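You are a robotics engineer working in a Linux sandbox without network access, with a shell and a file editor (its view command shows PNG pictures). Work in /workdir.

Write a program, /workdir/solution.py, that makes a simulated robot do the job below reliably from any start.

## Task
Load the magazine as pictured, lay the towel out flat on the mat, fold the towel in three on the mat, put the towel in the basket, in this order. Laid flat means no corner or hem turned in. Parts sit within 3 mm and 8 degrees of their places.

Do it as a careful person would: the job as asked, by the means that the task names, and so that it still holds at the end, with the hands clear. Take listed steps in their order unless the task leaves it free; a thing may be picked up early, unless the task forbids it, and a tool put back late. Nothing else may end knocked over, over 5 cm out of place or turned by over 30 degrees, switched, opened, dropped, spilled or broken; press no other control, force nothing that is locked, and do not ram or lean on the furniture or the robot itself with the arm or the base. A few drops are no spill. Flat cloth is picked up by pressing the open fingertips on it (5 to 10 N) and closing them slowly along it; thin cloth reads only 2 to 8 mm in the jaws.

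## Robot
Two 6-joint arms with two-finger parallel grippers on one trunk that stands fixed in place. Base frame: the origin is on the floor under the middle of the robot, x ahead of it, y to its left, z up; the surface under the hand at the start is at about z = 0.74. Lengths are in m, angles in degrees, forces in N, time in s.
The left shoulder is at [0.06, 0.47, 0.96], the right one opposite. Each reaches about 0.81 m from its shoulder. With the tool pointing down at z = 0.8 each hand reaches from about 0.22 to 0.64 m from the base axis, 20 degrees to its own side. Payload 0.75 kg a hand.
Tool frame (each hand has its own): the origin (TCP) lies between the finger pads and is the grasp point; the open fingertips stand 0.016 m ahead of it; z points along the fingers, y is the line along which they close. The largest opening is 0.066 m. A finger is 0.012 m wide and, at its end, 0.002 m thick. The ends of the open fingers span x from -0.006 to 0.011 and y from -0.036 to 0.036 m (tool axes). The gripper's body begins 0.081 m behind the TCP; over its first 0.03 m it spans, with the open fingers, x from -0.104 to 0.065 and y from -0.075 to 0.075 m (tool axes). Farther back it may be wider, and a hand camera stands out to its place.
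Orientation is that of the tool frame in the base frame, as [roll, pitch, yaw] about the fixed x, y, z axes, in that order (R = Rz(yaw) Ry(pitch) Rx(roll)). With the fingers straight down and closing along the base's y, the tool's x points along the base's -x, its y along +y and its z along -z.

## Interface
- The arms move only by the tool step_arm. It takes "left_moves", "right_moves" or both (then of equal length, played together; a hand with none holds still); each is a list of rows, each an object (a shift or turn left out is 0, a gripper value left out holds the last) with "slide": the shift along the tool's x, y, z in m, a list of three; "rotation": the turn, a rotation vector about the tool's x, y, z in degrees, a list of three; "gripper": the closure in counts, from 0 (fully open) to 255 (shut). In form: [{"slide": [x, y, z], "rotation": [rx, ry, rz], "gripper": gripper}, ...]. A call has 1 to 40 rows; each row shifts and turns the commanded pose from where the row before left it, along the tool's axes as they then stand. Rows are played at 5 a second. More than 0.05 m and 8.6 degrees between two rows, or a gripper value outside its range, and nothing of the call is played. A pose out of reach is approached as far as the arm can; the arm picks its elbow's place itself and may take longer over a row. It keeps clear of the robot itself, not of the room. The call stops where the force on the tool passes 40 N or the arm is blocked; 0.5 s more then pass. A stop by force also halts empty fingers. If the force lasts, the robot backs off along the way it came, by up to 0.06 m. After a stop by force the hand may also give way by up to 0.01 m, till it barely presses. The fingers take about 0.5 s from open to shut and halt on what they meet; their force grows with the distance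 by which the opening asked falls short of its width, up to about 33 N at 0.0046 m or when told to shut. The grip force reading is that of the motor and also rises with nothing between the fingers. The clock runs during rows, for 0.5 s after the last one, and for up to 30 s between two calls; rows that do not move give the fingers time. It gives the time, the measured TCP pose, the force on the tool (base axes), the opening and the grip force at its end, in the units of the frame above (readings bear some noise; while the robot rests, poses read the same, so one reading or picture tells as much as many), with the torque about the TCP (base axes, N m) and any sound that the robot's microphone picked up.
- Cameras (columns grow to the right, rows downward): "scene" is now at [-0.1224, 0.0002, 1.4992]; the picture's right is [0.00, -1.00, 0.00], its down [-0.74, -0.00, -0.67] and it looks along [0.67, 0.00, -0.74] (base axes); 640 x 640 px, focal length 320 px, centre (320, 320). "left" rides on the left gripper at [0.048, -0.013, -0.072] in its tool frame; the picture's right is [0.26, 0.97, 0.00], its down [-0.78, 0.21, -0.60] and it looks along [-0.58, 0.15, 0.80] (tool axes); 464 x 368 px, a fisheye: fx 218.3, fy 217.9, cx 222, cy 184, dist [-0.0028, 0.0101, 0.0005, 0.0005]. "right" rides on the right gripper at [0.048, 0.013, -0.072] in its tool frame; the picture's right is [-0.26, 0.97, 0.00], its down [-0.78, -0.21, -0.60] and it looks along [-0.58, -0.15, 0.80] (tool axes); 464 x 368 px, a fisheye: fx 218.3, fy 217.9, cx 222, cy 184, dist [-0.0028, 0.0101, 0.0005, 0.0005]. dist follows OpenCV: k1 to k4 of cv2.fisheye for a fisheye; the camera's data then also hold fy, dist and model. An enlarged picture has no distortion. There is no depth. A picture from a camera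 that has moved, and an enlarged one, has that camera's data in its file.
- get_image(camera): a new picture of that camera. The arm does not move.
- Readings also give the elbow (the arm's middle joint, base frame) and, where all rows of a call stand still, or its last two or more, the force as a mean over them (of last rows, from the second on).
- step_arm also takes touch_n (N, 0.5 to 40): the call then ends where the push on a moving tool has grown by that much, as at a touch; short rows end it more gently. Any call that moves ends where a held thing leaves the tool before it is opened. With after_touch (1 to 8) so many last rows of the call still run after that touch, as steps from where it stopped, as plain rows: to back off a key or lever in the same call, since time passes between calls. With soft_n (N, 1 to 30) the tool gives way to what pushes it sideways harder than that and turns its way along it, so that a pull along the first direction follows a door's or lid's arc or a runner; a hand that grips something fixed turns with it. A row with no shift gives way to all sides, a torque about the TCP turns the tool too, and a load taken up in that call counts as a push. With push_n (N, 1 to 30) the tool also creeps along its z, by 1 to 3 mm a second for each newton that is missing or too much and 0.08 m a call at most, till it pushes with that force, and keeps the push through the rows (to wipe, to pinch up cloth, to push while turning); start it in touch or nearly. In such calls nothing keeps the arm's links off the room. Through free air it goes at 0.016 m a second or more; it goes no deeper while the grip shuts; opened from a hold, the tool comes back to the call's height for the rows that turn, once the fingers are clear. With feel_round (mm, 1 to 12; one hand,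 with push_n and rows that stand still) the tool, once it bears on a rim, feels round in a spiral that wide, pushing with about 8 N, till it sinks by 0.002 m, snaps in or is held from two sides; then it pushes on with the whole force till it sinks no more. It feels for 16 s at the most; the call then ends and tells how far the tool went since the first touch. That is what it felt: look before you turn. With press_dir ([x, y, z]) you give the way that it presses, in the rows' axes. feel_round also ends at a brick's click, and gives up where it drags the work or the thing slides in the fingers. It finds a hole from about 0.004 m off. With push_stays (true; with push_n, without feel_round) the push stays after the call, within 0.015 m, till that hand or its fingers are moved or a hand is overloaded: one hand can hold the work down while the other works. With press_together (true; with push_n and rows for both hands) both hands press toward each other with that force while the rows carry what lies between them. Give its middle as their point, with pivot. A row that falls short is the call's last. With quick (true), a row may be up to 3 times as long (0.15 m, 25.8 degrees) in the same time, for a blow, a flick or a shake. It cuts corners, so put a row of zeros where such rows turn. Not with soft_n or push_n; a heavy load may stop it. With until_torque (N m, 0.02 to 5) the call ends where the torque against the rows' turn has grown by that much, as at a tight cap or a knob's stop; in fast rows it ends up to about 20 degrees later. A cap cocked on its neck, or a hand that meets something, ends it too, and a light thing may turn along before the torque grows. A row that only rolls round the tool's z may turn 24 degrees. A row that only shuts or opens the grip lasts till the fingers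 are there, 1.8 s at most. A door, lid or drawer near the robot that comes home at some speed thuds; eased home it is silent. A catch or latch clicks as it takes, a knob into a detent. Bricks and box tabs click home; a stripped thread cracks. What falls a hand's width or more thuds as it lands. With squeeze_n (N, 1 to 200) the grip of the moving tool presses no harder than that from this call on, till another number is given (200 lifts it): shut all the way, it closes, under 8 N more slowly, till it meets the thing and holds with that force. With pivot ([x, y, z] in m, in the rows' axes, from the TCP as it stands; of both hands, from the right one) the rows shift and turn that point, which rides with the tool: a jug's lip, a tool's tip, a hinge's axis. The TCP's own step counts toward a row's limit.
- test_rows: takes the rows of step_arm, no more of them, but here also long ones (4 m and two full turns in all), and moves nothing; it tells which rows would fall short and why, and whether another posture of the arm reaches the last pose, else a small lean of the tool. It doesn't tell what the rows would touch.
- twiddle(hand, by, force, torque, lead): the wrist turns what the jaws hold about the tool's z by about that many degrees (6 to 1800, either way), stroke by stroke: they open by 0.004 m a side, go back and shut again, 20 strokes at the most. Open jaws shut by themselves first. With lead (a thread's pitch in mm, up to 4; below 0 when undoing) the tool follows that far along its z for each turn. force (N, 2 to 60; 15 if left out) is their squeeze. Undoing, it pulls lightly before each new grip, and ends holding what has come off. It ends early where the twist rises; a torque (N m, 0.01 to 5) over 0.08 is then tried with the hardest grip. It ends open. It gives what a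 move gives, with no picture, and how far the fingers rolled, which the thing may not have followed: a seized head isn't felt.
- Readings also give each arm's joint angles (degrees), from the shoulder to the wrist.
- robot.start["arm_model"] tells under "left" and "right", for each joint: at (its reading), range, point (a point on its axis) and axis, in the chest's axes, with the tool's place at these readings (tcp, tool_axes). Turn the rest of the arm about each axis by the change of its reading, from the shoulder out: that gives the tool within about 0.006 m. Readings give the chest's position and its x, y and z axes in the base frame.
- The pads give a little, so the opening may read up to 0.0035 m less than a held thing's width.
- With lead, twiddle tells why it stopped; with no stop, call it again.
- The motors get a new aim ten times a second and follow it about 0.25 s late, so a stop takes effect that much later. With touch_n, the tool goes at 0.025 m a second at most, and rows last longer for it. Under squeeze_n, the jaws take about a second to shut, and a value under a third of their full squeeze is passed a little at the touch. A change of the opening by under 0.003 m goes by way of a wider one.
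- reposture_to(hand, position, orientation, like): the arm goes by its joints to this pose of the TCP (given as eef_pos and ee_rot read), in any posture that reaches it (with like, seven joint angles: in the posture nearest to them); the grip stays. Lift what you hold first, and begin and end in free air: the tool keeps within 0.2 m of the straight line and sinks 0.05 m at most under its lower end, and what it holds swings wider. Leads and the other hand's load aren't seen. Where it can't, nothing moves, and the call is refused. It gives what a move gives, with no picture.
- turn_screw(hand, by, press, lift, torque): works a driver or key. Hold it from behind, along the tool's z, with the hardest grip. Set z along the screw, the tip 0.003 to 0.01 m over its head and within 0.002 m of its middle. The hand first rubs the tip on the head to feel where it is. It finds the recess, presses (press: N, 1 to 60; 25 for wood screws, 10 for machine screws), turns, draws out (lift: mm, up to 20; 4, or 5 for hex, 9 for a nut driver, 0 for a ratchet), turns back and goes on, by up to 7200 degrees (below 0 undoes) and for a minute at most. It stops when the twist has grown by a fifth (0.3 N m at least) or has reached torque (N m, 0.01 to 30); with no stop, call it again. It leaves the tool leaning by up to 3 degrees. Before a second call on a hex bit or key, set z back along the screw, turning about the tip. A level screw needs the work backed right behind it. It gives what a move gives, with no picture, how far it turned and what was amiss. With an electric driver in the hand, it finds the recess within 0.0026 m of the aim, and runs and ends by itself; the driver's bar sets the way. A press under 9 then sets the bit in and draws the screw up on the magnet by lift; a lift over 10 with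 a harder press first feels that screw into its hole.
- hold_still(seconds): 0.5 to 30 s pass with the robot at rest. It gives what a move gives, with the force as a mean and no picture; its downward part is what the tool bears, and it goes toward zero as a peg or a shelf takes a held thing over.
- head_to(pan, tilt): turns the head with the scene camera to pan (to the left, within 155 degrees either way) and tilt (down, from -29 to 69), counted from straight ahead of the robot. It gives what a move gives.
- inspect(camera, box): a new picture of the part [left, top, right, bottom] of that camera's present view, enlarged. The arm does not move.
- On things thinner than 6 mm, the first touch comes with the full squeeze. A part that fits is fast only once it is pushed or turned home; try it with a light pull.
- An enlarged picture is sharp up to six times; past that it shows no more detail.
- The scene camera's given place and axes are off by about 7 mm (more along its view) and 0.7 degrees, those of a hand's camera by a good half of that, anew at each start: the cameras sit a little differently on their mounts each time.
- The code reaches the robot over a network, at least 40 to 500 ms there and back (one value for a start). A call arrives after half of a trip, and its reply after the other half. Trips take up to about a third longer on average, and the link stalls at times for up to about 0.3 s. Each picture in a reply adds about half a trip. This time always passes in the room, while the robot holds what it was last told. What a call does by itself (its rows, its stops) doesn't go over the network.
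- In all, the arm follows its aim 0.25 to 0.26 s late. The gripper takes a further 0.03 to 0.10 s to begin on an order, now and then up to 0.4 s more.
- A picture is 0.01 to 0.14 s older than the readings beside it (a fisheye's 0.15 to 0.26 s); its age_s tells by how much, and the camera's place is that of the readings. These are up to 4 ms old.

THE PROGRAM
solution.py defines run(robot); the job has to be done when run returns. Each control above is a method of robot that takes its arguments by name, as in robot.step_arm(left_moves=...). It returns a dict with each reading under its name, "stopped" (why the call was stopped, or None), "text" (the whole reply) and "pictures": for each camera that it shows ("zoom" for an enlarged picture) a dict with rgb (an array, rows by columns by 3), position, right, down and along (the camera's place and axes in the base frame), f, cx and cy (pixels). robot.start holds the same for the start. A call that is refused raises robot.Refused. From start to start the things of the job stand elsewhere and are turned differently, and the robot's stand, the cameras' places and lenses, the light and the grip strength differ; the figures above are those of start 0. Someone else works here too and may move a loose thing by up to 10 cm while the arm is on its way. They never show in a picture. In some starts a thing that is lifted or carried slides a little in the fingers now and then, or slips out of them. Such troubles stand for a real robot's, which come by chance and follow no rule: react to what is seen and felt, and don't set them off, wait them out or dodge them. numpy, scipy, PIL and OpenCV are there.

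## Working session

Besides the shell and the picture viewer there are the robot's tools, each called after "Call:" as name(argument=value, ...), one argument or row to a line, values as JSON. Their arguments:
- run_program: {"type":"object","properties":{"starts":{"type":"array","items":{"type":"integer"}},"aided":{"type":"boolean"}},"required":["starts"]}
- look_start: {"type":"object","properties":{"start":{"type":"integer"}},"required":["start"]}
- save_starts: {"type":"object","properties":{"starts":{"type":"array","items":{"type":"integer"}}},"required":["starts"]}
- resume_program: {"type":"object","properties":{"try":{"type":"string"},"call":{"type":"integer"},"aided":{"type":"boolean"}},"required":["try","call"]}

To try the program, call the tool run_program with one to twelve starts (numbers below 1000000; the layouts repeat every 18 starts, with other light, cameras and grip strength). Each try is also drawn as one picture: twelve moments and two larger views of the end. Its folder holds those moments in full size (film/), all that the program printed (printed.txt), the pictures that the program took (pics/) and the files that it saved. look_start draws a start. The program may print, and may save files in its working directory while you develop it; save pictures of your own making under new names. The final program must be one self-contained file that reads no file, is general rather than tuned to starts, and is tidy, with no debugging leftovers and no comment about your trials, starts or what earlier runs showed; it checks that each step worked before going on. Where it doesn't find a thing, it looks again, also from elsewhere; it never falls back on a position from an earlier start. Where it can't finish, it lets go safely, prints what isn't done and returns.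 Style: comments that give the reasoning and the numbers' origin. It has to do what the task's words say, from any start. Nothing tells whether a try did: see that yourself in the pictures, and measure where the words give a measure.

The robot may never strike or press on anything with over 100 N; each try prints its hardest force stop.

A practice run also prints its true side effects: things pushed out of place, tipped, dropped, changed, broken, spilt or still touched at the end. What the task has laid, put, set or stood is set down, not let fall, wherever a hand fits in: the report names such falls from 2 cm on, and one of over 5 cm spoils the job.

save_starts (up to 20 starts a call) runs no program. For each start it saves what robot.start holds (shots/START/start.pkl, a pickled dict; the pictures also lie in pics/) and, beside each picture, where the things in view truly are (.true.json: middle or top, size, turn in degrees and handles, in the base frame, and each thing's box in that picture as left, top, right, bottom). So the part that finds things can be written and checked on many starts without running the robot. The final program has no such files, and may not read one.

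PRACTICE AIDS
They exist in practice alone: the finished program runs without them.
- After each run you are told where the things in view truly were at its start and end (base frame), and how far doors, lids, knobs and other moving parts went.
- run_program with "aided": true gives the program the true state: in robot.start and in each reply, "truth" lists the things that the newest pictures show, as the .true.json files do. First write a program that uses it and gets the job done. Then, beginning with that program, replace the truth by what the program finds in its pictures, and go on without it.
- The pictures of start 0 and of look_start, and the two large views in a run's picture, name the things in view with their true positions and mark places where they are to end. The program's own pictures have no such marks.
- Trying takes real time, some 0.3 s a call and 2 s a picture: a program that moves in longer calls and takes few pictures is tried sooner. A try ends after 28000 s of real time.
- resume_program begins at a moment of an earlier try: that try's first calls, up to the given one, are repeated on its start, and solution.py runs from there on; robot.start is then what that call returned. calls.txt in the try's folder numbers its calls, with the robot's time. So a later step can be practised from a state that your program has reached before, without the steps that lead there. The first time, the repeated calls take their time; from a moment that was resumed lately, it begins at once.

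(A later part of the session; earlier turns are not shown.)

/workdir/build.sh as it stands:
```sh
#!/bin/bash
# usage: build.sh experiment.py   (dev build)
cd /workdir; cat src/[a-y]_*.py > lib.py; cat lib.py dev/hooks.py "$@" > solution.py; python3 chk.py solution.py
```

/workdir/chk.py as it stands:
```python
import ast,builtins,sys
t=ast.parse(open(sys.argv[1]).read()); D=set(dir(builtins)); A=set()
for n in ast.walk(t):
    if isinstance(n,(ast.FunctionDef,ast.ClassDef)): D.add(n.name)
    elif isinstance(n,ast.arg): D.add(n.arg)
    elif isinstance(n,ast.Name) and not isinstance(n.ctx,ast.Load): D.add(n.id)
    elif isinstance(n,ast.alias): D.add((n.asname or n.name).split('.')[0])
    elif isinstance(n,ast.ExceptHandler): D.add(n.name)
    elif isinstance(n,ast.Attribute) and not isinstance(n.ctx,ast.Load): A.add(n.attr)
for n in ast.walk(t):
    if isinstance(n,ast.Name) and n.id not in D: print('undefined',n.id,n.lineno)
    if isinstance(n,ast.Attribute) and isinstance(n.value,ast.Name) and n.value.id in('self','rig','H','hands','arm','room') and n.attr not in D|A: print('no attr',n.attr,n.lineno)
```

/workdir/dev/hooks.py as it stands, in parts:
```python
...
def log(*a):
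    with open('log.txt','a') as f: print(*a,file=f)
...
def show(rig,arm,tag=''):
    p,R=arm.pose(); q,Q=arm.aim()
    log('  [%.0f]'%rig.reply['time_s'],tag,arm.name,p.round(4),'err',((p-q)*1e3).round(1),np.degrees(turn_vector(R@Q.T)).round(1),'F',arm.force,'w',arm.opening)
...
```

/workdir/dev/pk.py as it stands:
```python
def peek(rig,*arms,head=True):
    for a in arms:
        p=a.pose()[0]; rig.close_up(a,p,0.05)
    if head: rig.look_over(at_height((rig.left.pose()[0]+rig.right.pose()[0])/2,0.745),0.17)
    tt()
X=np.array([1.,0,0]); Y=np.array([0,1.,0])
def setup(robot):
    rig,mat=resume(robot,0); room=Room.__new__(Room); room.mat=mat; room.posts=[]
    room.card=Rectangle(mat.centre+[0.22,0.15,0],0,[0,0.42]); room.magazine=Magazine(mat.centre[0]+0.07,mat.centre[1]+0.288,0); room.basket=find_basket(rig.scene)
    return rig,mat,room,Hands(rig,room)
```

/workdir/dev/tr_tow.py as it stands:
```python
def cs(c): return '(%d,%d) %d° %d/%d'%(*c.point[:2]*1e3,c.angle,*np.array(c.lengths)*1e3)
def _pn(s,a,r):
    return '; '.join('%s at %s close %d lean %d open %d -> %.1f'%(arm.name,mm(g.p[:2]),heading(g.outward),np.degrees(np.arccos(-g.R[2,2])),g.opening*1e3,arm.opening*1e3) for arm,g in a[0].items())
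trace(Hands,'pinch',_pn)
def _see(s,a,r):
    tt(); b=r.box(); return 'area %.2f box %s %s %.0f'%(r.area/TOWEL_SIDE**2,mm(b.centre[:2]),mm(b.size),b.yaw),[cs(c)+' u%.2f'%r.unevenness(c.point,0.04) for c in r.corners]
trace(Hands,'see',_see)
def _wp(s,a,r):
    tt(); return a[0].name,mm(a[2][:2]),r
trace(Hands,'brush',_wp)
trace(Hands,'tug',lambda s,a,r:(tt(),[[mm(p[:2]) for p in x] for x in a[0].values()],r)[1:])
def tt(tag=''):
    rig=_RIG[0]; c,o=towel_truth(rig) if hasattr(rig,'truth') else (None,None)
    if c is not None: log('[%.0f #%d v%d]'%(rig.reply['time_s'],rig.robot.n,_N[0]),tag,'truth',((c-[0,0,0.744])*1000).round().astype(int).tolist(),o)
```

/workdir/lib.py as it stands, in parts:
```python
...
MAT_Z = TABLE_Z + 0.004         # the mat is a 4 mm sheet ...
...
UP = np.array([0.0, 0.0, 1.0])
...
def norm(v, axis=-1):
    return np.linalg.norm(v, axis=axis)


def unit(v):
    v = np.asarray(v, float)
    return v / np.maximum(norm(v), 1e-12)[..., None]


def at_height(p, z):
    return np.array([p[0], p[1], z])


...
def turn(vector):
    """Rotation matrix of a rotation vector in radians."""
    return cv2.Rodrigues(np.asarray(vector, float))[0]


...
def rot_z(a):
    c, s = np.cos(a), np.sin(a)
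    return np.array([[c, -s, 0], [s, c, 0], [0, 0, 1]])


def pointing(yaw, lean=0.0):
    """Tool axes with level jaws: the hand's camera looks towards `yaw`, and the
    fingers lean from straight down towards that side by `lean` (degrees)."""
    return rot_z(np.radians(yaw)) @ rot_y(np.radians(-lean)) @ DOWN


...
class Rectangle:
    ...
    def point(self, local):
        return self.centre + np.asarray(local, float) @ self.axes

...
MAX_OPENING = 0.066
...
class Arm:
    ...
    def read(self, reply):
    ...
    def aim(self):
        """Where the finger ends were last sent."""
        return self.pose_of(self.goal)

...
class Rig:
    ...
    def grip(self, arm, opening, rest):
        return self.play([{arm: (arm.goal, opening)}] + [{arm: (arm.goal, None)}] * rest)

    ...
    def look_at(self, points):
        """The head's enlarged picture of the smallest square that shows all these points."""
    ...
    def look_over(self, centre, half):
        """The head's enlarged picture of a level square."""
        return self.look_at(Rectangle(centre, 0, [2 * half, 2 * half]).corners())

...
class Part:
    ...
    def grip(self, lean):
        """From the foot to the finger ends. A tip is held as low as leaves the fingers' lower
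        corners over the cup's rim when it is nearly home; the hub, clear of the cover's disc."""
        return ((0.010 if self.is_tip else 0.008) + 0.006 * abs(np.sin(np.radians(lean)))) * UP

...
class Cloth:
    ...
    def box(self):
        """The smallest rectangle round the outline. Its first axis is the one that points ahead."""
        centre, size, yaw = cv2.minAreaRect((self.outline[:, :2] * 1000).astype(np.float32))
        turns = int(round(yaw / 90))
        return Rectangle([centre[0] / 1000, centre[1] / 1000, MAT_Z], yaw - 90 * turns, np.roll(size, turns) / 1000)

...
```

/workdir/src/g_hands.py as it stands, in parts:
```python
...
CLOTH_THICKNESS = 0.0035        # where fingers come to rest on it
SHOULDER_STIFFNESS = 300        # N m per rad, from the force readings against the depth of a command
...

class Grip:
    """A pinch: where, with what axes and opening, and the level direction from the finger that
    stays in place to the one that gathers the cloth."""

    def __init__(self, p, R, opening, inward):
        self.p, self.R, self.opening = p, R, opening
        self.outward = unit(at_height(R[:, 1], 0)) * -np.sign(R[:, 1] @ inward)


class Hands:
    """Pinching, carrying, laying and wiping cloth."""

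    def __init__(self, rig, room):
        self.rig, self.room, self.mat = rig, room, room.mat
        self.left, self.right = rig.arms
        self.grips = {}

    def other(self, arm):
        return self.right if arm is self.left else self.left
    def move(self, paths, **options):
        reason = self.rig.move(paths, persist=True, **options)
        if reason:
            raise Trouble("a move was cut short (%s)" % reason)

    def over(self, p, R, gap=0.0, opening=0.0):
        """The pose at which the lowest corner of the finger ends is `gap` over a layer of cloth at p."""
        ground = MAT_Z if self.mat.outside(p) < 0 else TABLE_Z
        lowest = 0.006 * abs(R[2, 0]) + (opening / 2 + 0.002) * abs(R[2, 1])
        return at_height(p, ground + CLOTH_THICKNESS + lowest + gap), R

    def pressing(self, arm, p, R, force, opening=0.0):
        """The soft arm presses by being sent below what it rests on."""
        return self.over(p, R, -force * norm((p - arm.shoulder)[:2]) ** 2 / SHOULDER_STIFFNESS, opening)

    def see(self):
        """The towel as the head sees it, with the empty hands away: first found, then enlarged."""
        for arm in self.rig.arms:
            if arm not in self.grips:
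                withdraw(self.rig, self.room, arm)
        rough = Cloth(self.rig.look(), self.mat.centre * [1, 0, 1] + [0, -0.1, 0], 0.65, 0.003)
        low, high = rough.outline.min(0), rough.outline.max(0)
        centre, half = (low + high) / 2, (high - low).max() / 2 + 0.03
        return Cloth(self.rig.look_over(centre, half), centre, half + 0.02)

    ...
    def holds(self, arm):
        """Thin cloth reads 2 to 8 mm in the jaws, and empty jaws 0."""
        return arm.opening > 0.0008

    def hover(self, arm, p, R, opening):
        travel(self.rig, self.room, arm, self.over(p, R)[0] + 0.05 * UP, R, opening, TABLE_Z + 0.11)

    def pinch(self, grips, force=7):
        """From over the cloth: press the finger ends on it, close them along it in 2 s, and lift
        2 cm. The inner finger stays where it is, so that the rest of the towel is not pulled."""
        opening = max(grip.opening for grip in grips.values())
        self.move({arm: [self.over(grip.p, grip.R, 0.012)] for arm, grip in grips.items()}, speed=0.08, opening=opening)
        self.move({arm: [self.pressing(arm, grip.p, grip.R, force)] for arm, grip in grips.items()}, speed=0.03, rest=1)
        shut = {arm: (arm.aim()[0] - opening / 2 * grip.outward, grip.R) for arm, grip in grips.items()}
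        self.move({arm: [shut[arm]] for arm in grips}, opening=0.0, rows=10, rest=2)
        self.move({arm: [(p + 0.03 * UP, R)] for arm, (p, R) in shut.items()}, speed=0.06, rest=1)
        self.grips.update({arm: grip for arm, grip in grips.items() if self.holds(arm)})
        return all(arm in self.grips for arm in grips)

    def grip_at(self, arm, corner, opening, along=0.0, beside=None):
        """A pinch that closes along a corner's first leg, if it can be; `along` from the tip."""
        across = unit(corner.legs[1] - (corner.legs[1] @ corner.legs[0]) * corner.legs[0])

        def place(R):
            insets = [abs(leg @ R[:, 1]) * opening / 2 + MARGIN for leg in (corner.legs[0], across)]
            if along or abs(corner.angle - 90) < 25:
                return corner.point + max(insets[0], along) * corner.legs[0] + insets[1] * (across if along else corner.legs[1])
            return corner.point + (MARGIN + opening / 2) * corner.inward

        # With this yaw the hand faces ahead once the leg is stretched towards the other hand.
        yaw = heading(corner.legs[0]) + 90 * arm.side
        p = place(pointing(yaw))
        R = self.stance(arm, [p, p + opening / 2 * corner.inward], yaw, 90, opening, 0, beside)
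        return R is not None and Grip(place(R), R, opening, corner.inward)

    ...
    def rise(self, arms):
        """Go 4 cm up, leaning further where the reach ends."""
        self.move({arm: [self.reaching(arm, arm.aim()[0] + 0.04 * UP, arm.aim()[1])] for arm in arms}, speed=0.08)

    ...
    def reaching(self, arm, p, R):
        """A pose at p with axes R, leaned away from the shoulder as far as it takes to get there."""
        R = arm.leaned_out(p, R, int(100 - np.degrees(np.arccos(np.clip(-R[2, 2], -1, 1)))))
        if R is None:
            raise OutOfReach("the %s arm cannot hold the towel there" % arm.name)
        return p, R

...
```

View /workdir/start0/pics/000_scene.png

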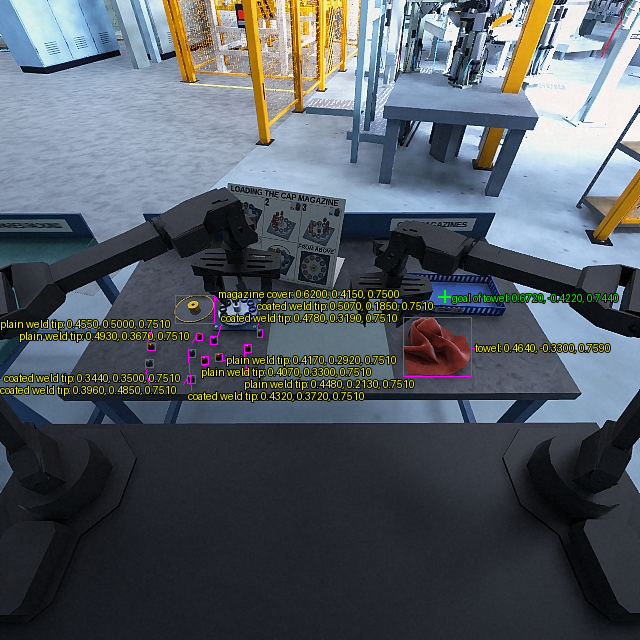

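View /workdir/m.png

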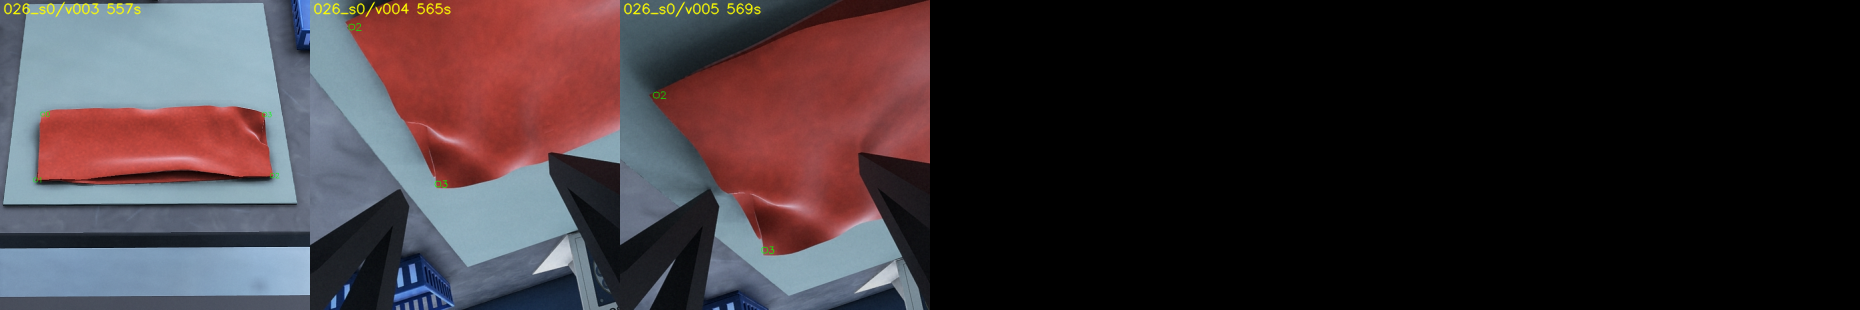

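```bash
cd /workdir && ls -d runs/* 2>/dev/null | tail -8; ls; cat sh.py lg.sh; d=$(ls -d */026_start0 026_start0 2>/dev/null|head -1); cat $d/log.txt | cut -c1-260; tail -8 $d/calls.txt | cut -c1-400
```

```text
runs/019_start0
runs/020_start0
runs/021_start0
runs/022_start0
runs/023_start0
runs/024_start0
runs/025_start0
runs/026_start0
build.sh
chk.py
dev
dv.py
fits.pkl
lg.sh
lib.py
m.png
m0.png
m1.png
m2.png
mkstate.py
mont.py
pics
plot.py
runs
sh.py
shots
solution.py
src
start0
t1.py
t10.py
t11.py
t12.py
t13.py
t14.py
t15.py
t16.py
t17.py
t18.py
t2.py
t20.py
t3.py
t4.py
t5.py
t6.py
t6b.py
t7.py
t8.py
t9.py
import sys
from dv import *
# usage: sh.py RUN starts cols w who,... [first] [last]
run=sys.argv[1]; starts=sys.argv[2].split(','); cols=int(sys.argv[3]); w=int(sys.argv[4]); whos=sys.argv[5].split(',')
first=int(sys.argv[6]) if len(sys.argv)>6 else 0; last=int(sys.argv[7]) if len(sys.argv)>7 else None
ims=[]
for s in starts:
    r=f'{run}_start{s}'; V=[v for v in views(r) if any(x in v.who for x in whos) and not ('see' in v.who and 'look' in v.who)]
    for v in V:
        t=[t for t in (v.truth or []) if t['name']=='towel']
        if t: mark(v,np.array(t[0]['own_corners'])+shift_of(r),r=5)
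    out=V[first:last]
    ims+=out+[np.zeros((10,10,3),np.uint8)]*(-len(out)%cols if len(starts)<7 and len(out)>2 else 0)
sheet(ims,cols=cols,w=w)
#!/bin/bash
# lg.sh RUN pattern width starts...
r=$1; p=$2; w=$3; shift 3
for s in "$@"; do echo == $s; grep -E "$p" runs/${r}_start$s/log.txt | sed 's/array//g; s/^\[[0-9]* #/[/; s/np.float64//g; s/the commanded pose is now the measured one//' | cut -c1-$w; done
[557 #6 v3]  truth [[471, 117, 14], [373, 120, 4], [378, -176, 4], [460, -173, 24]] 0.36
[557 #6 v3] see ('area 0.40 box [430.1 -28.9] [123.3 300.3] 1', ['(378,-175) 93° 229/106 u0.03', '(373,118) 96° 109/112 u0.04', '(480,118) 92° 4/112 u0.05', '(478,-177) 103° 105/51 u0.19'])
[565 #9 v4]  truth [[471, 117, 14], [373, 120, 4], [378, -176, 4], [460, -173, 24]] 0.36
  [569]  right [ 0.4287 -0.1503  0.7551] err [0.5 2.4 8.3] [ 0.6 -0.2 -0.6] F [-10.6  -4.2  19.6] w 0.066
[569 #12 v5]  truth [[471, 117, 14], [373, 120, 4], [378, -176, 4], [460, -173, 24]] 0.36
  [571] {'stopped': 'stopped in row 3 (right hand): the force on the tool passed its limit at 40 N (the readings are from after the stop); the commanded pose is now the measured one'}
Traceback (most recent call last):
  File "solution.py", line 1755, in run
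    try: main(robot)
         ~~~~^^^^^^^
  File "solution.py", line 1831, in main
    H.move({Rr:[pose(W*k/5,6) for k in (4,3)]},opening=W*0.6,rows=2); show(rig,Rr); peek(rig,Rr,head=False)
    ~~~~~~^^^^^^^^^^^^^^^^^^^^^^^^^^^^^^^^^^^^^^^^^^^^^^^^^^^^^^^^^^
  File "solution.py", line 1547, in move
    raise Trouble("a move was cut short (%s)" % reason)
<run_path>.Trouble: a move was cut short (stopped in row 3 (right hand): the force on the tool passed its limit at 40 N (the readings are from after the stop); the commanded pose is now the measured one)

287 562.9 s step_arm
288 564.6 s step_arm
289 565.1 s inspect
290 566.9 s step_arm
291 568.9 s step_arm
292 569.3 s inspect
293 571.0 s step_arm
294 572.7 s reposture_to
```

```bash
cd /workdir && python3 - <<'E'
import re
s=open('src/g_hands.py').read()
a=s.index('class Grip:'); b=s.index('class Hands:')
s=s[:a]+'''class Grip:
    """A pinch: where, with what axes and opening, and the level direction from the finger that
    stays in place to the one that gathers the cloth. At the edge of a stack that outer finger
    runs on the table, `step` lower than the inner one."""

    def __init__(self, p, R, opening, inward, step=0.0):
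        self.p, self.R, self.opening, self.step = p, R, opening, step
        self.outward = unit(at_height(R[:, 1], 0)) * -np.sign(R[:, 1] @ inward)

    def pose(self, start, opening):
        """The hand's pose at an opening, if its level pose at the full opening is `start`."""
        opening = max(opening, 2.2 * self.step, 0.002)      # the gathered stack lies double
        tilt = turn(np.arcsin(self.step / opening) * np.cross(UP, self.outward))
        inner = start - self.opening / 2 * self.outward + self.step * UP
        return inner + opening / 2 * tilt @ self.outward, tilt @ self.R


'''+s[b:]
a=s.index('    def pressing('); b=s.index('    def see(')
s=s[:a]+'''    def give(self, arm, force):
        """The soft arm presses by being sent below what it rests on: by this much."""
        return force * norm((arm.aim()[0] - arm.shoulder)[:2]) ** 2 / SHOULDER_STIFFNESS

    def pressing(self, arm, p, R, force, opening=0.0):
        return self.over(p, R, -self.give(arm, force), opening)

'''+s[b:]
a=s.index('    def pinch('); b=s.index('    def grip_at(')
s=s[:a]+'''    def pinch(self, grips, force=6):
        """From over the cloth: press the finger ends on it, close them along it in 2 s, and lift
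        2 cm. The inner finger stays where it is, so that the rest of the towel is not pulled."""
        opening = max(grip.opening for grip in grips.values())
        starts = {arm: self.over(grip.p, grip.R, -0.002 - CLOTH_THICKNESS * bool(grip.step))[0] for arm, grip in grips.items()}

        def poses(arm, openings, lift=0.0):
            return [grips[arm].pose(starts[arm] + lift * UP, width) for width in openings]

        self.move({arm: poses(arm, [opening], 0.014) for arm in grips}, speed=0.08, opening=opening)
        self.move({arm: poses(arm, [opening]) for arm in grips}, speed=0.03, rest=1)
        for arm in grips:
            # How far the fingers have stayed behind tells where the cloth's top really is.
            starts[arm][2] += np.clip((arm.pose()[0] - arm.aim()[0])[2], 0, 0.012) - self.give(arm, force)
            show(self.rig,arm,'touch')
        self.move({arm: poses(arm, [opening]) for arm in grips}, speed=0.03)
        for arm in grips: show(self.rig,arm,'press')
        self.move({arm: poses(arm, np.linspace(opening, 0, 11)[1:]) for arm in grips}, opening=0.0, rows=1, rest=2)
        for arm in grips: show(self.rig,arm,'shut')
        self.move({arm: poses(arm, [0.0], 0.03) for arm in grips}, speed=0.06, rest=1)
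        self.grips.update({arm: grip for arm, grip in grips.items() if self.holds(arm)})
        return all(arm in self.grips for arm in grips)

'''+s[b:]
open('src/g_hands.py','w').write(s)
E
cat > dev/e21.py <<'E'
MODE=0
def main(robot):
    rig,mat,room,H=setup(robot); L,Rr=rig.arms
    cl=H.see(); b=cl.box(); ahead,across=b.axes; W=0.064
    edge=b.point([-0.005,-b.size[1]/2]); yaw=b.yaw; lean=24; R=pointing(yaw,lean)
    g=Grip(edge+(W/2-0.006)*across,R,W,across,0.0105)
    H.hover(Rr,g.p,R,MAX_OPENING)
    H.pinch({Rr:g},4); peek(rig,Rr,head=False); R=Rr.aim()[1]
    p=Rr.aim()[0]; H.move({Rr:[(p+0.02*Y+0.06*UP,R)]},speed=0.08); show(rig,Rr); peek(rig,Rr,head=False); rig.look_over(b.centre,0.2)
    R=pointing(yaw,lean); K=room.basket; along=K.axes[0]; R1=rot_z(np.radians(K.yaw+90-b.yaw))@R; side=0 if MODE==0 else 0.02
    def at(u,h): return H.reaching(Rr,at_height(K.point([u,side]),MAT_Z+h),R1)
    H.move({Rr:[H.reaching(Rr,p+0.06*Y+0.03*X+0.20*UP,R),H.reaching(Rr,at_height(p+0.06*Y+0.08*X,MAT_Z+0.33),R)]},speed=0.12)
    H.move({Rr:[at(-0.125,0.33)]},speed=0.12,rest=4); rig.look_at([Rr.pose()[0]+[0,0.15,0.05],Rr.pose()[0]-[0,0.15,0.36]]); peek(rig,Rr,head=False)
    H.move({Rr:[at(-0.125,0.26),at(-0.06,0.20),at(0.0,0.14)]},speed=0.1); rig.look_at([Rr.pose()[0]+[0,0.2,0.1],Rr.pose()[0]-[0,0.15,0.2]]); tt()
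    H.move({Rr:[at(0.06,0.08),at(0.115,0.03)]},speed=0.1); rig.look_over(K.centre,0.2); peek(rig,Rr,head=False); log('call',rig.robot.n)
    H.move({Rr:[at(0.105,0.012)]},speed=0.05); H.move({Rr:[Rr.aim()]},opening=0.045,rest=2); peek(rig,Rr,head=False); H.rise([Rr]); H.grips={}; H.see()
E
./build.sh dev/st.py dev/tr_tow.py dev/pk.py dev/e21.py
```

```text
(no output)
```

Call:
resume_program(
  try="024_start0",
  call=277,
  aided=true,
)

```text
start 0: the program ran to its end; ended at 616 s after 37 calls; force stops 0; side effects: none; picture: runs/027_start0/film.png
truly, at the start (base frame, m): plain weld tip middle [0.448, 0.213, 0.751], turned 18.0 degrees; plain weld tip middle [0.493, 0.367, 0.751], turned -99.0 degrees; plain weld tip middle [0.407, 0.33, 0.751], turned 72.0 degrees; plain weld tip middle [0.455, 0.5, 0.751], turned 86.0 degrees; plain weld tip middle [0.417, 0.292, 0.751], turned 19.0 degrees; coated weld tip middle [0.507, 0.185, 0.751], turned -117.0 degrees; coated weld tip middle [0.344, 0.35, 0.751], turned -109.0 degrees; coated weld tip middle [0.396, 0.485, 0.751], turned -16.0 degrees; coated weld tip middle [0.432, 0.372, 0.751], turned 55.0 degrees; coated weld tip middle [0.478, 0.319, 0.751], turned 169.0 degrees; magazine cover middle [0.62, 0.415, 0.75], turned 9.0 degrees; towel middle [0.464, -0.33, 0.759], its own corners [[0.489, -0.303, 0.741], [0.511, -0.411, 0.741], [0.496, -0.441, 0.748], [0.361, -0.245, 0.741]], 35% lying open; mat top [0.52, -0.025, 0.744], turned -90.0 degrees; basket top [0.672, -0.422, 0.744], turned -93.0 degrees
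truly, at the end (base frame, m): plain weld tip middle [0.448, 0.213, 0.751], turned 18.0 degrees; plain weld tip middle [0.493, 0.367, 0.751], turned -99.0 degrees; plain weld tip middle [0.407, 0.33, 0.751], turned 72.0 degrees; plain weld tip middle [0.455, 0.5, 0.751], turned 86.0 degrees; plain weld tip middle [0.417, 0.292, 0.751], turned 19.0 degrees; coated weld tip middle [0.507, 0.185, 0.751], turned -117.0 degrees; coated weld tip middle [0.344, 0.35, 0.751], turned -109.0 degrees; coated weld tip middle [0.396, 0.485, 0.751], turned -16.0 degrees; coated weld tip middle [0.432, 0.372, 0.751], turned 55.0 degrees; coated weld tip middle [0.478, 0.319, 0.751], turned 169.0 degrees; magazine cover middle [0.62, 0.415, 0.75], turned 9.0 degrees; towel middle [0.695, -0.438, 0.752], its own corners [[0.739, -0.3, 0.758], [0.713, -0.372, 0.745], [0.661, -0.568, 0.748], [0.715, -0.565, 0.782]], 32% lying open; mat top [0.52, -0.025, 0.744], turned -90.0 degrees; basket top [0.672, -0.422, 0.744], turned -93.0 degrees
wall 236
```

```bash
cd /workdir && ./lg.sh 027 "." 200 0 && python3 sh.py 027 0 5 380 main
```

```text
== 0
[6 v3]  truth [[471, 117, 14], [373, 120, 4], [378, -176, 4], [460, -173, 24]] 0.36
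[6 v3] see ('area 0.40 box [430.1 -28.9] [123.3 300.3] 1', ['(378,-175) 93° 229/106 u0.03', '(373,118) 96° 109/112 u0.04', '(480,118) 92° 4/112 u0.05', '(478,-177) 103° 105/51 u0.19'])
  [568] touch right [ 0.4305 -0.1521  0.7555] err [2.3 0.6 5.8] [ 0.4 -0.2 -0.4] F [-6.2 -3.3 12.4] w 0.066
  [569] press right [ 0.4297 -0.1531  0.7549] err [ 1.5 -0.4  2.6] [-0.1 -0.1  0.3] F [ 1.1  0.6 -7.4] w 0.0658
  [577] shut right [ 0.4294 -0.1293  0.7558] err [1.7 2.1 3.5] [ 0.8 -0.  -0.2] F [1.6 2.6 4.9] w 0.0036
[13 v3] pinch right at [ 428.2 -153.2] close -88 lean 24 open 64 -> 3.6
[14 v4]  truth [[471, 106, 16], [374, 114, 4], [399, -161, 16], [436, -159, 56]] 0.33
  [583]  right [ 0.4286 -0.1134  0.8417] err [ 0.9 -1.9 -0.6] [ 0.2  0.2 -0.2] F [ 1.4 -0.1 -9.1] w 0.0036
[16 v5]  truth [[471, 103, 15], [373, 105, 3], [402, -141, 77], [438, -137, 118]] 0.29
[21 v8]  truth [[751, -227, 106], [729, -324, 68], [653, -333, 308], [685, -305, 361]] 0.08
[23 v9]  truth [[738, -264, 16], [715, -339, 1], [657, -458, 132], [698, -430, 173]] 0.21
[26 v11]  truth [[738, -304, 18], [713, -373, 1], [663, -568, 23], [707, -545, 63]] 0.29
call 26
[29 v12]  truth [[739, -297, 14], [713, -369, 1], [662, -564, 5], [710, -556, 38]] 0.32
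[34 v14]  truth [[739, -297, 14], [713, -369, 1], [661, -565, 4], [715, -562, 38]] 0.32
[34 v14] see ('area 0.37 box [ 708.  -442.4] [133.6 302.2] 3', ['(663,-564) 105° 4/57 u0.14', '(655,-549) 173° 36/4 u0.18', '(641,-295) 90° 93/94 u0.05', '(753,-302) 113° 49/73 u0.06', '(758,-590) 98°
```

View /workdir/m.png

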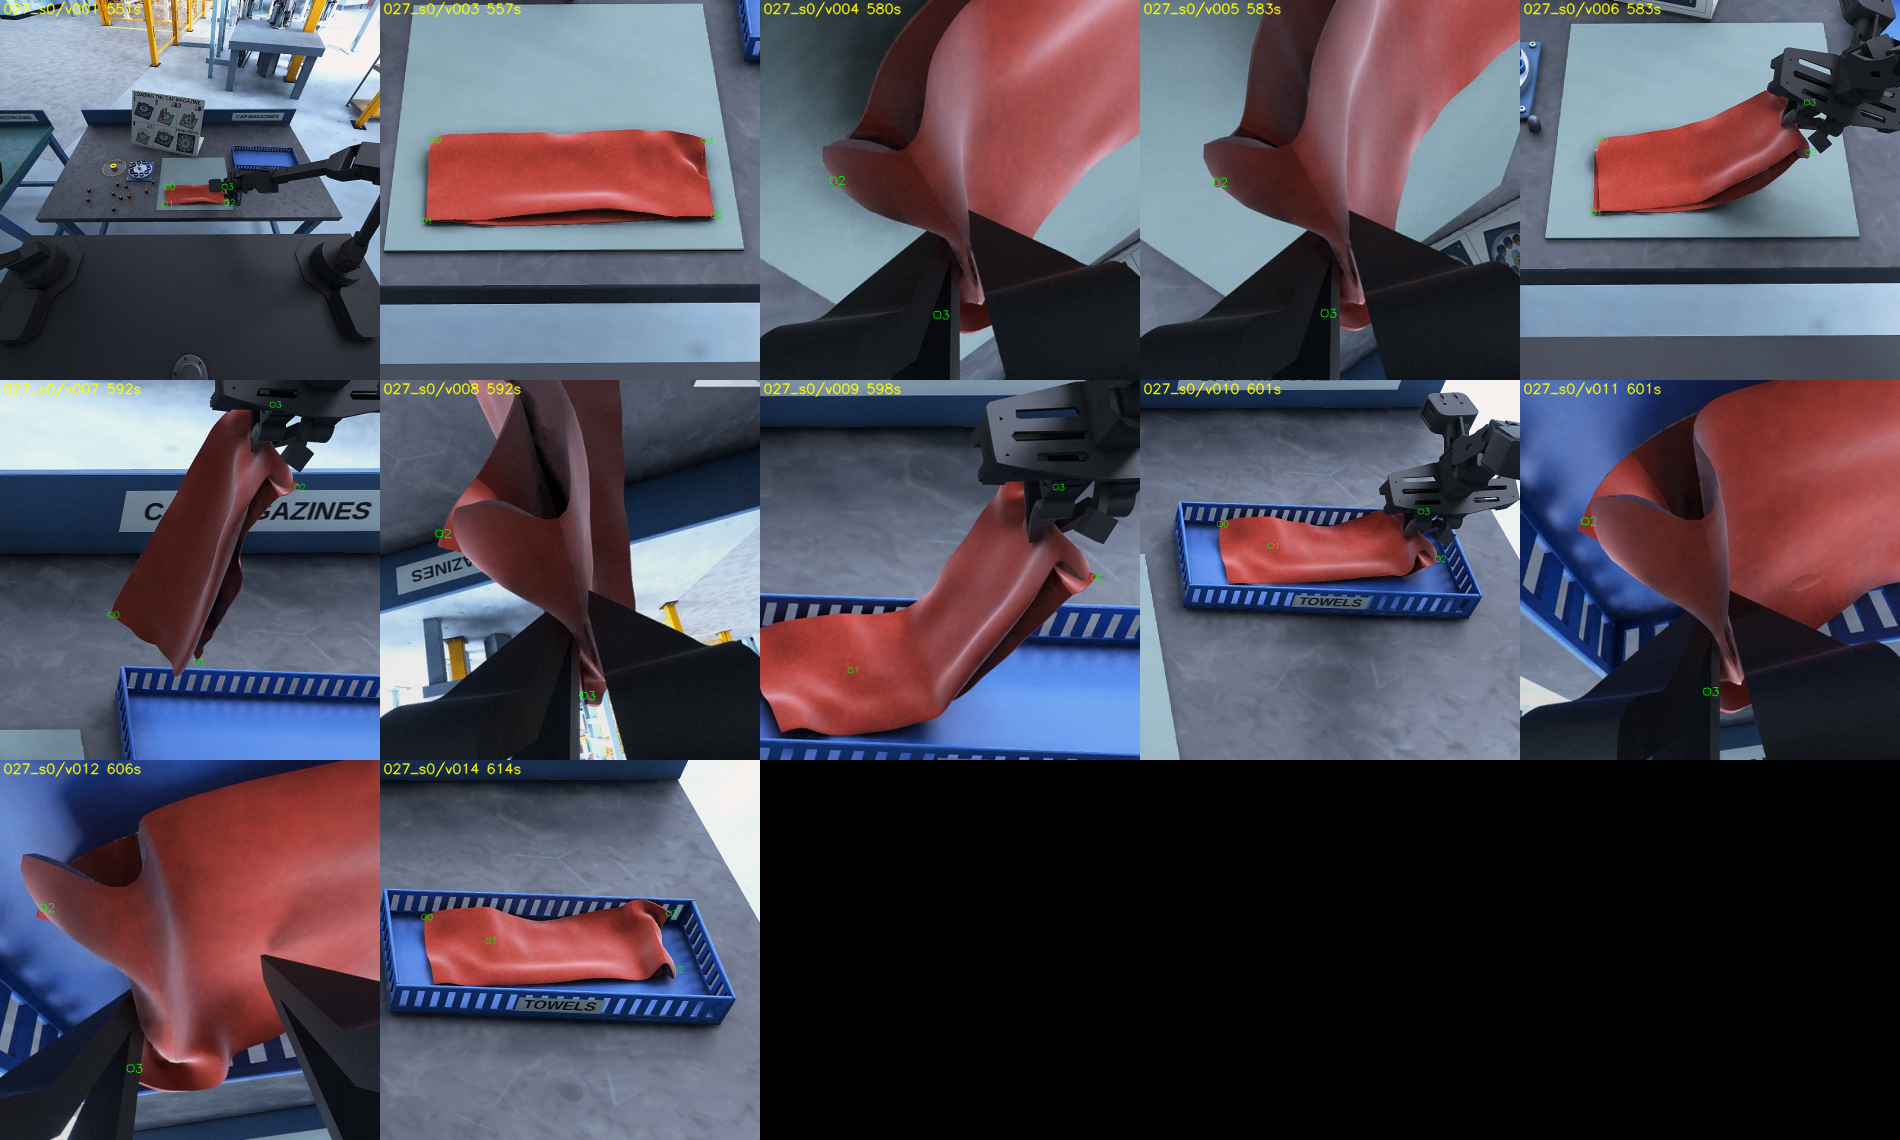

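```bash
cd /workdir && cat > dev/e21.py <<'E'
def main(robot):
    rig,mat,room,H=setup(robot); L,Rr=rig.arms
    cl=H.see(); b=cl.box(); ahead,across=b.axes; W=0.064
    edge=b.point([-0.012,-b.size[1]/2]); yaw=b.yaw; lean=32; R=pointing(yaw,lean)
    g=Grip(edge+(W/2-0.006)*across,R,W,across,0.0105)
    H.hover(Rr,g.p,R,MAX_OPENING)
    H.pinch({Rr:g},4); R=Rr.aim()[1]
    p=Rr.aim()[0]; H.move({Rr:[(p+0.01*Y+0.06*UP,R)]},speed=0.08); show(rig,Rr); rig.look_over(b.centre,0.2)
    R=pointing(yaw,lean); K=room.basket; along=K.axes[0]; R1=rot_z(np.radians(K.yaw+90-b.yaw))@R; side=-0.012
    def at(u,h): return H.reaching(Rr,at_height(K.point([u,side]),MAT_Z+h),R1)
    def look(): rig.look_at([Rr.pose()[0]+[0,0.25,0.05],at_height(Rr.pose()[0]-[0.1,0.1,0],0.74),at_height(Rr.pose()[0]+[-0.1,0.25,0],0.74)]); tt()
    H.move({Rr:[H.reaching(Rr,at_height(p+0.02*Y+0.03*X,MAT_Z+0.19),R),at(-0.24,0.21)]},speed=0.12); look()
    H.move({Rr:[at(-0.14,0.21)]},speed=0.1); look()
    H.move({Rr:[at(-0.05,0.19)]},speed=0.1); look()
    H.move({Rr:[at(0.02,0.14),at(0.07,0.08),at(0.115,0.03)]},speed=0.1); rig.look_over(K.centre,0.2); tt(); log('call',rig.robot.n)
    H.move({Rr:[at(0.105,0.012)]},speed=0.05); H.move({Rr:[Rr.aim()]},opening=0.045,rest=2); H.rise([Rr]); H.grips={}; H.see()
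E
./build.sh dev/st.py dev/tr_tow.py dev/pk.py dev/e21.py
```

```text
(no output)
```

Call:
resume_program(
  try="024_start0",
  call=277,
  aided=true,
)

```text
start 0: the program ran to its end; ended at 570 s after 14 calls; force stops 0; side effects: none; picture: runs/028_start0/film.png
truly, at the start (base frame, m): plain weld tip middle [0.448, 0.213, 0.751], turned 18.0 degrees; plain weld tip middle [0.493, 0.367, 0.751], turned -99.0 degrees; plain weld tip middle [0.407, 0.33, 0.751], turned 72.0 degrees; plain weld tip middle [0.455, 0.5, 0.751], turned 86.0 degrees; plain weld tip middle [0.417, 0.292, 0.751], turned 19.0 degrees; coated weld tip middle [0.507, 0.185, 0.751], turned -117.0 degrees; coated weld tip middle [0.344, 0.35, 0.751], turned -109.0 degrees; coated weld tip middle [0.396, 0.485, 0.751], turned -16.0 degrees; coated weld tip middle [0.432, 0.372, 0.751], turned 55.0 degrees; coated weld tip middle [0.478, 0.319, 0.751], turned 169.0 degrees; magazine cover middle [0.62, 0.415, 0.75], turned 9.0 degrees; towel middle [0.464, -0.33, 0.759], its own corners [[0.489, -0.303, 0.741], [0.511, -0.411, 0.741], [0.496, -0.441, 0.748], [0.361, -0.245, 0.741]], 35% lying open; mat top [0.52, -0.025, 0.744], turned -90.0 degrees; basket top [0.672, -0.422, 0.744], turned -93.0 degrees
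truly, at the end (base frame, m): plain weld tip middle [0.448, 0.213, 0.751], turned 18.0 degrees; plain weld tip middle [0.493, 0.367, 0.751], turned -99.0 degrees; plain weld tip middle [0.407, 0.33, 0.751], turned 72.0 degrees; plain weld tip middle [0.455, 0.5, 0.751], turned 86.0 degrees; plain weld tip middle [0.417, 0.292, 0.751], turned 19.0 degrees; coated weld tip middle [0.507, 0.185, 0.751], turned -117.0 degrees; coated weld tip middle [0.344, 0.35, 0.751], turned -109.0 degrees; coated weld tip middle [0.396, 0.485, 0.751], turned -16.0 degrees; coated weld tip middle [0.432, 0.372, 0.751], turned 55.0 degrees; coated weld tip middle [0.478, 0.319, 0.751], turned 169.0 degrees; magazine cover middle [0.62, 0.415, 0.75], turned 9.0 degrees; towel middle [0.422, -0.031, 0.75], its own corners [[0.471, 0.114, 0.758], [0.373, 0.117, 0.748], [0.378, -0.179, 0.748], [0.46, -0.176, 0.768]], 36% lying open; mat top [0.52, -0.025, 0.744], turned -90.0 degrees; basket top [0.672, -0.422, 0.744], turned -93.0 degrees; basket middle [0.672, -0.422, 0.76], turned -93.0 degrees
EXC OutOfReach('a joint of the right arm is at its end') ['g', 'pinch', 'move', 'move', 'leg', 'solve']
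wall 38
```

```bash
cd /workdir && ./lg.sh 028 "." 200 0 && python3 sh.py 028 0 4 380 main 2
```

```text
== 0
[6 v3]  truth [[471, 117, 14], [373, 120, 4], [378, -176, 4], [460, -173, 24]] 0.36
[6 v3] see ('area 0.40 box [430.1 -28.9] [123.3 300.3] 1', ['(378,-175) 93° 229/106 u0.03', '(373,118) 96° 109/112 u0.04', '(480,118) 92° 4/112 u0.05', '(478,-177) 103° 105/51 u0.19'])
  [568] touch right [ 0.4232 -0.1513  0.756 ] err [2.  1.6 5.6] [ 0.4 -0.3 -0.3] F [-11.3  -9.8  13.9] w 0.066
  [569] press right [ 0.4225 -0.1517  0.7554] err [1.3 1.2 2.5] [-0.2 -0.2  0.3] F [-0.5  0.2 -6.3] w 0.066
Traceback (most recent call last):
  File "solution.py", line 1777, in run
    try: main(robot)
         ~~~~^^^^^^^
  File "solution.py", line 1846, in main
    H.pinch({Rr:g},4); R=Rr.aim()[1]
    ~~~~~~~^^^^^^^^^^
  File "solution.py", line 1746, in g
    r=f(s,*a,**k); log('[%.0f #%d v%d]'%(_RIG[0].reply['time_s'],_RIG[0].robot.n,_N[0]),name,fmt(s,a,r)); return r
  File "solution.py", line 1623, in pinch
    self.move({arm: poses(arm, np.linspace(opening, 0, 11)[1:]) for arm in grips}, opening=0.0, rows=1, rest=2)
    ~~~~~~~~~^^^^^^^^^^^^^^^^^^^^^^^^^^^^^^^^^^^^^^^^^^^^^^^^^^^^^^^^^^^^^^^^^^^^^^^^^^^^^^^^^^^^^^^^^^^^^^^^^^
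  File "solution.py", line 1553, in move
    reason = self.rig.move(paths, persist=True, **options)
  File "solution.py", line 424, in move
    sweep = np.abs(self.leg(arm, start, end, 1 if swing else 6, swing)[-1] - start).max()
                   ~~~~~~~~^^^^^^^^^^^^^^^^^^^^^^^^^^^^^^^^^^^^^^^^^^^
  File "solution.py", line 409, in leg
    path.append(arm.solve(p0 + share * (end[0] - p0), R0 @ turn(share * spin), path[-1]))
                ~~~~~~~~~^^^^^^^^^^^^^^^^^^^^^^^^^^^^^^^^^^^^^^^^^^^^^^^^^^^^^^^^^^^^^^^
  File "solution.py", line 309, in solve
    raise OutOfReach("a joint of the %s arm is at its end" % self.name)
<run_path>.OutOfReach: a joint of the right arm is at its endTraceback (most recent call last):
  File "/workdir/sh.py", line 14, in <module>
    sheet(ims,cols=cols,w=w)
    ~~~~~^^^^^^^^^^^^^^^^^^^
  File "/workdir/dv.py", line 20, in sheet
    h=max(i.shape[0] for i in T); W=np.zeros((h*((len(T)+cols-1)//cols),w*cols,3),np.uint8)
ValueError: max() iterable argument is empty
```

```bash
cd /workdir && ls runs | sed 's/_start/ /' | awk '{a[$1]=a[$1]" "$2} END{for(k in a) print k,a[k]}' | sort | tail -14; s=$(ls runs | grep ^018 | sed 's/.*start//' | tr '\n' ',' | sed 's/,$//'); python3 sh.py 018 $s 6 310 see; s2=$(echo $s | tr ',' ' '); ./lg.sh 018 "pinch|tip|AQ|AB|^B|hem|width|Trouble|Reach" 110 $s2
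```

```text
015  11 12 15 3 4 6
016  0 11 12 2 5 8
017  0 11 12 2 5 8
018  0 11 12 2 5 8
019  0
020  0
021  0
022  0
023  0
024  0
025  0
026  0
027  0
028  0
== 0
[59 v26] pinch right at [ 378.8 -265.2] close 131 lean 0 open 36 -> True 1.9
tip (254,-28) 59° 52/15 0.3426654847018453
tip (225,-92) 76° 89/45 0.3019253403178015
[77 v31] pinch left at [ 428.1 -127.3] close 15 lean 48 open 36 -> True 1.7
AB 0.20757580974943843
hem 91.9952198638434 ['(329,140) 92° 264/116', '(339,-152) 104° 47/249']
[99 v35] pinch left at [351.4 132.5] close -178 lean 0 open 36 -> True 2.4
[107 v36] pinch right at [ 354.5 -139.3] close -178 lean 0 open 36 -> True 2.4
width 0.27067142748017026
== 11
[59 v26] pinch right at [ 407.3 -475.1] close -108 lean 0 open 36 -> True 2.2
tip (242,-13) 76° 78/32 0.34516099626948604
tip (252,-24) 86° 42/29 0.3312972791193647
tip (349,2) 126° 199/29 0.3419675681057131
== 12
[59 v26] pinch right at [ 416.1 -308.1] close 125 lean 0 open 36 -> True 2.2
tip (339,-1) 91° 104/88 0.354980997605578
== 2
[59 v26] pinch right at [ 358. -659.] close -77 lean 0 open 36 -> False 0.0
[68 v27] pinch right at [ 340.5 -651.5] close -77 lean 0 open 46 -> True 2.7
tip (308,15) 41° 56/45 0.3600685582479823
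[81 v30] pinch left at [424.1 -97.1] close 6 lean 27 open 36 -> True 2.7
AB 0.24524831499356664
hem 70.60419984199602 ['(411,37) 85° 78/124', '(328,-197) 89° 92/141']
[103 v34] pinch left at [432.8  19.6] close 160 lean 0 open 36 -> True 2.2
[111 v35] pinch right at [ 354.5 -203.4] close 160 lean 0 open 36 -> True 2.2
width 0.2357536727726315
== 5
[60 v26] pinch right at [ 386.7 -584.2] close -68 lean 0 open 36 -> False 0.0
[69 v27] pinch right at [ 392.7 -577.6] close -68 lean 0 open 46 -> True 4.4
tip (382,-67) 117° 43/4 0.2729584914421694
tip (415,-88) 78° 107/17 0.2557846311545681
tip (443,-70) 91° 113/95 0.2821114798729646
[92 v34] pinch left at [418.5 -82.3] close 13 lean 27 open 36 -> True 4.2
AB 0.25822907593400574
hem 113.63063022278996 ['(404,-26) 133° 108/30', '(490,-220) 155° 75/54']
[114 v38] pinch left at [421.5 -44.2] close -156 lean 19 open 36 -> True 2.1
[122 v39] pinch right at [ 505.8 -201.4] close -156 lean 0 open 36 -> True 3.1
width 0.1774293021554455
== 8
[59 v26] pinch right at [ 317.5 -405.6] close 87 lean 0 open 36 -> True 2.6
tip (348,22) 88° 186/105 0.36186651692466104
[72 v29] pinch left at [394.1 -44.1] close 167 lean 19 open 36 -> False 0.0
```

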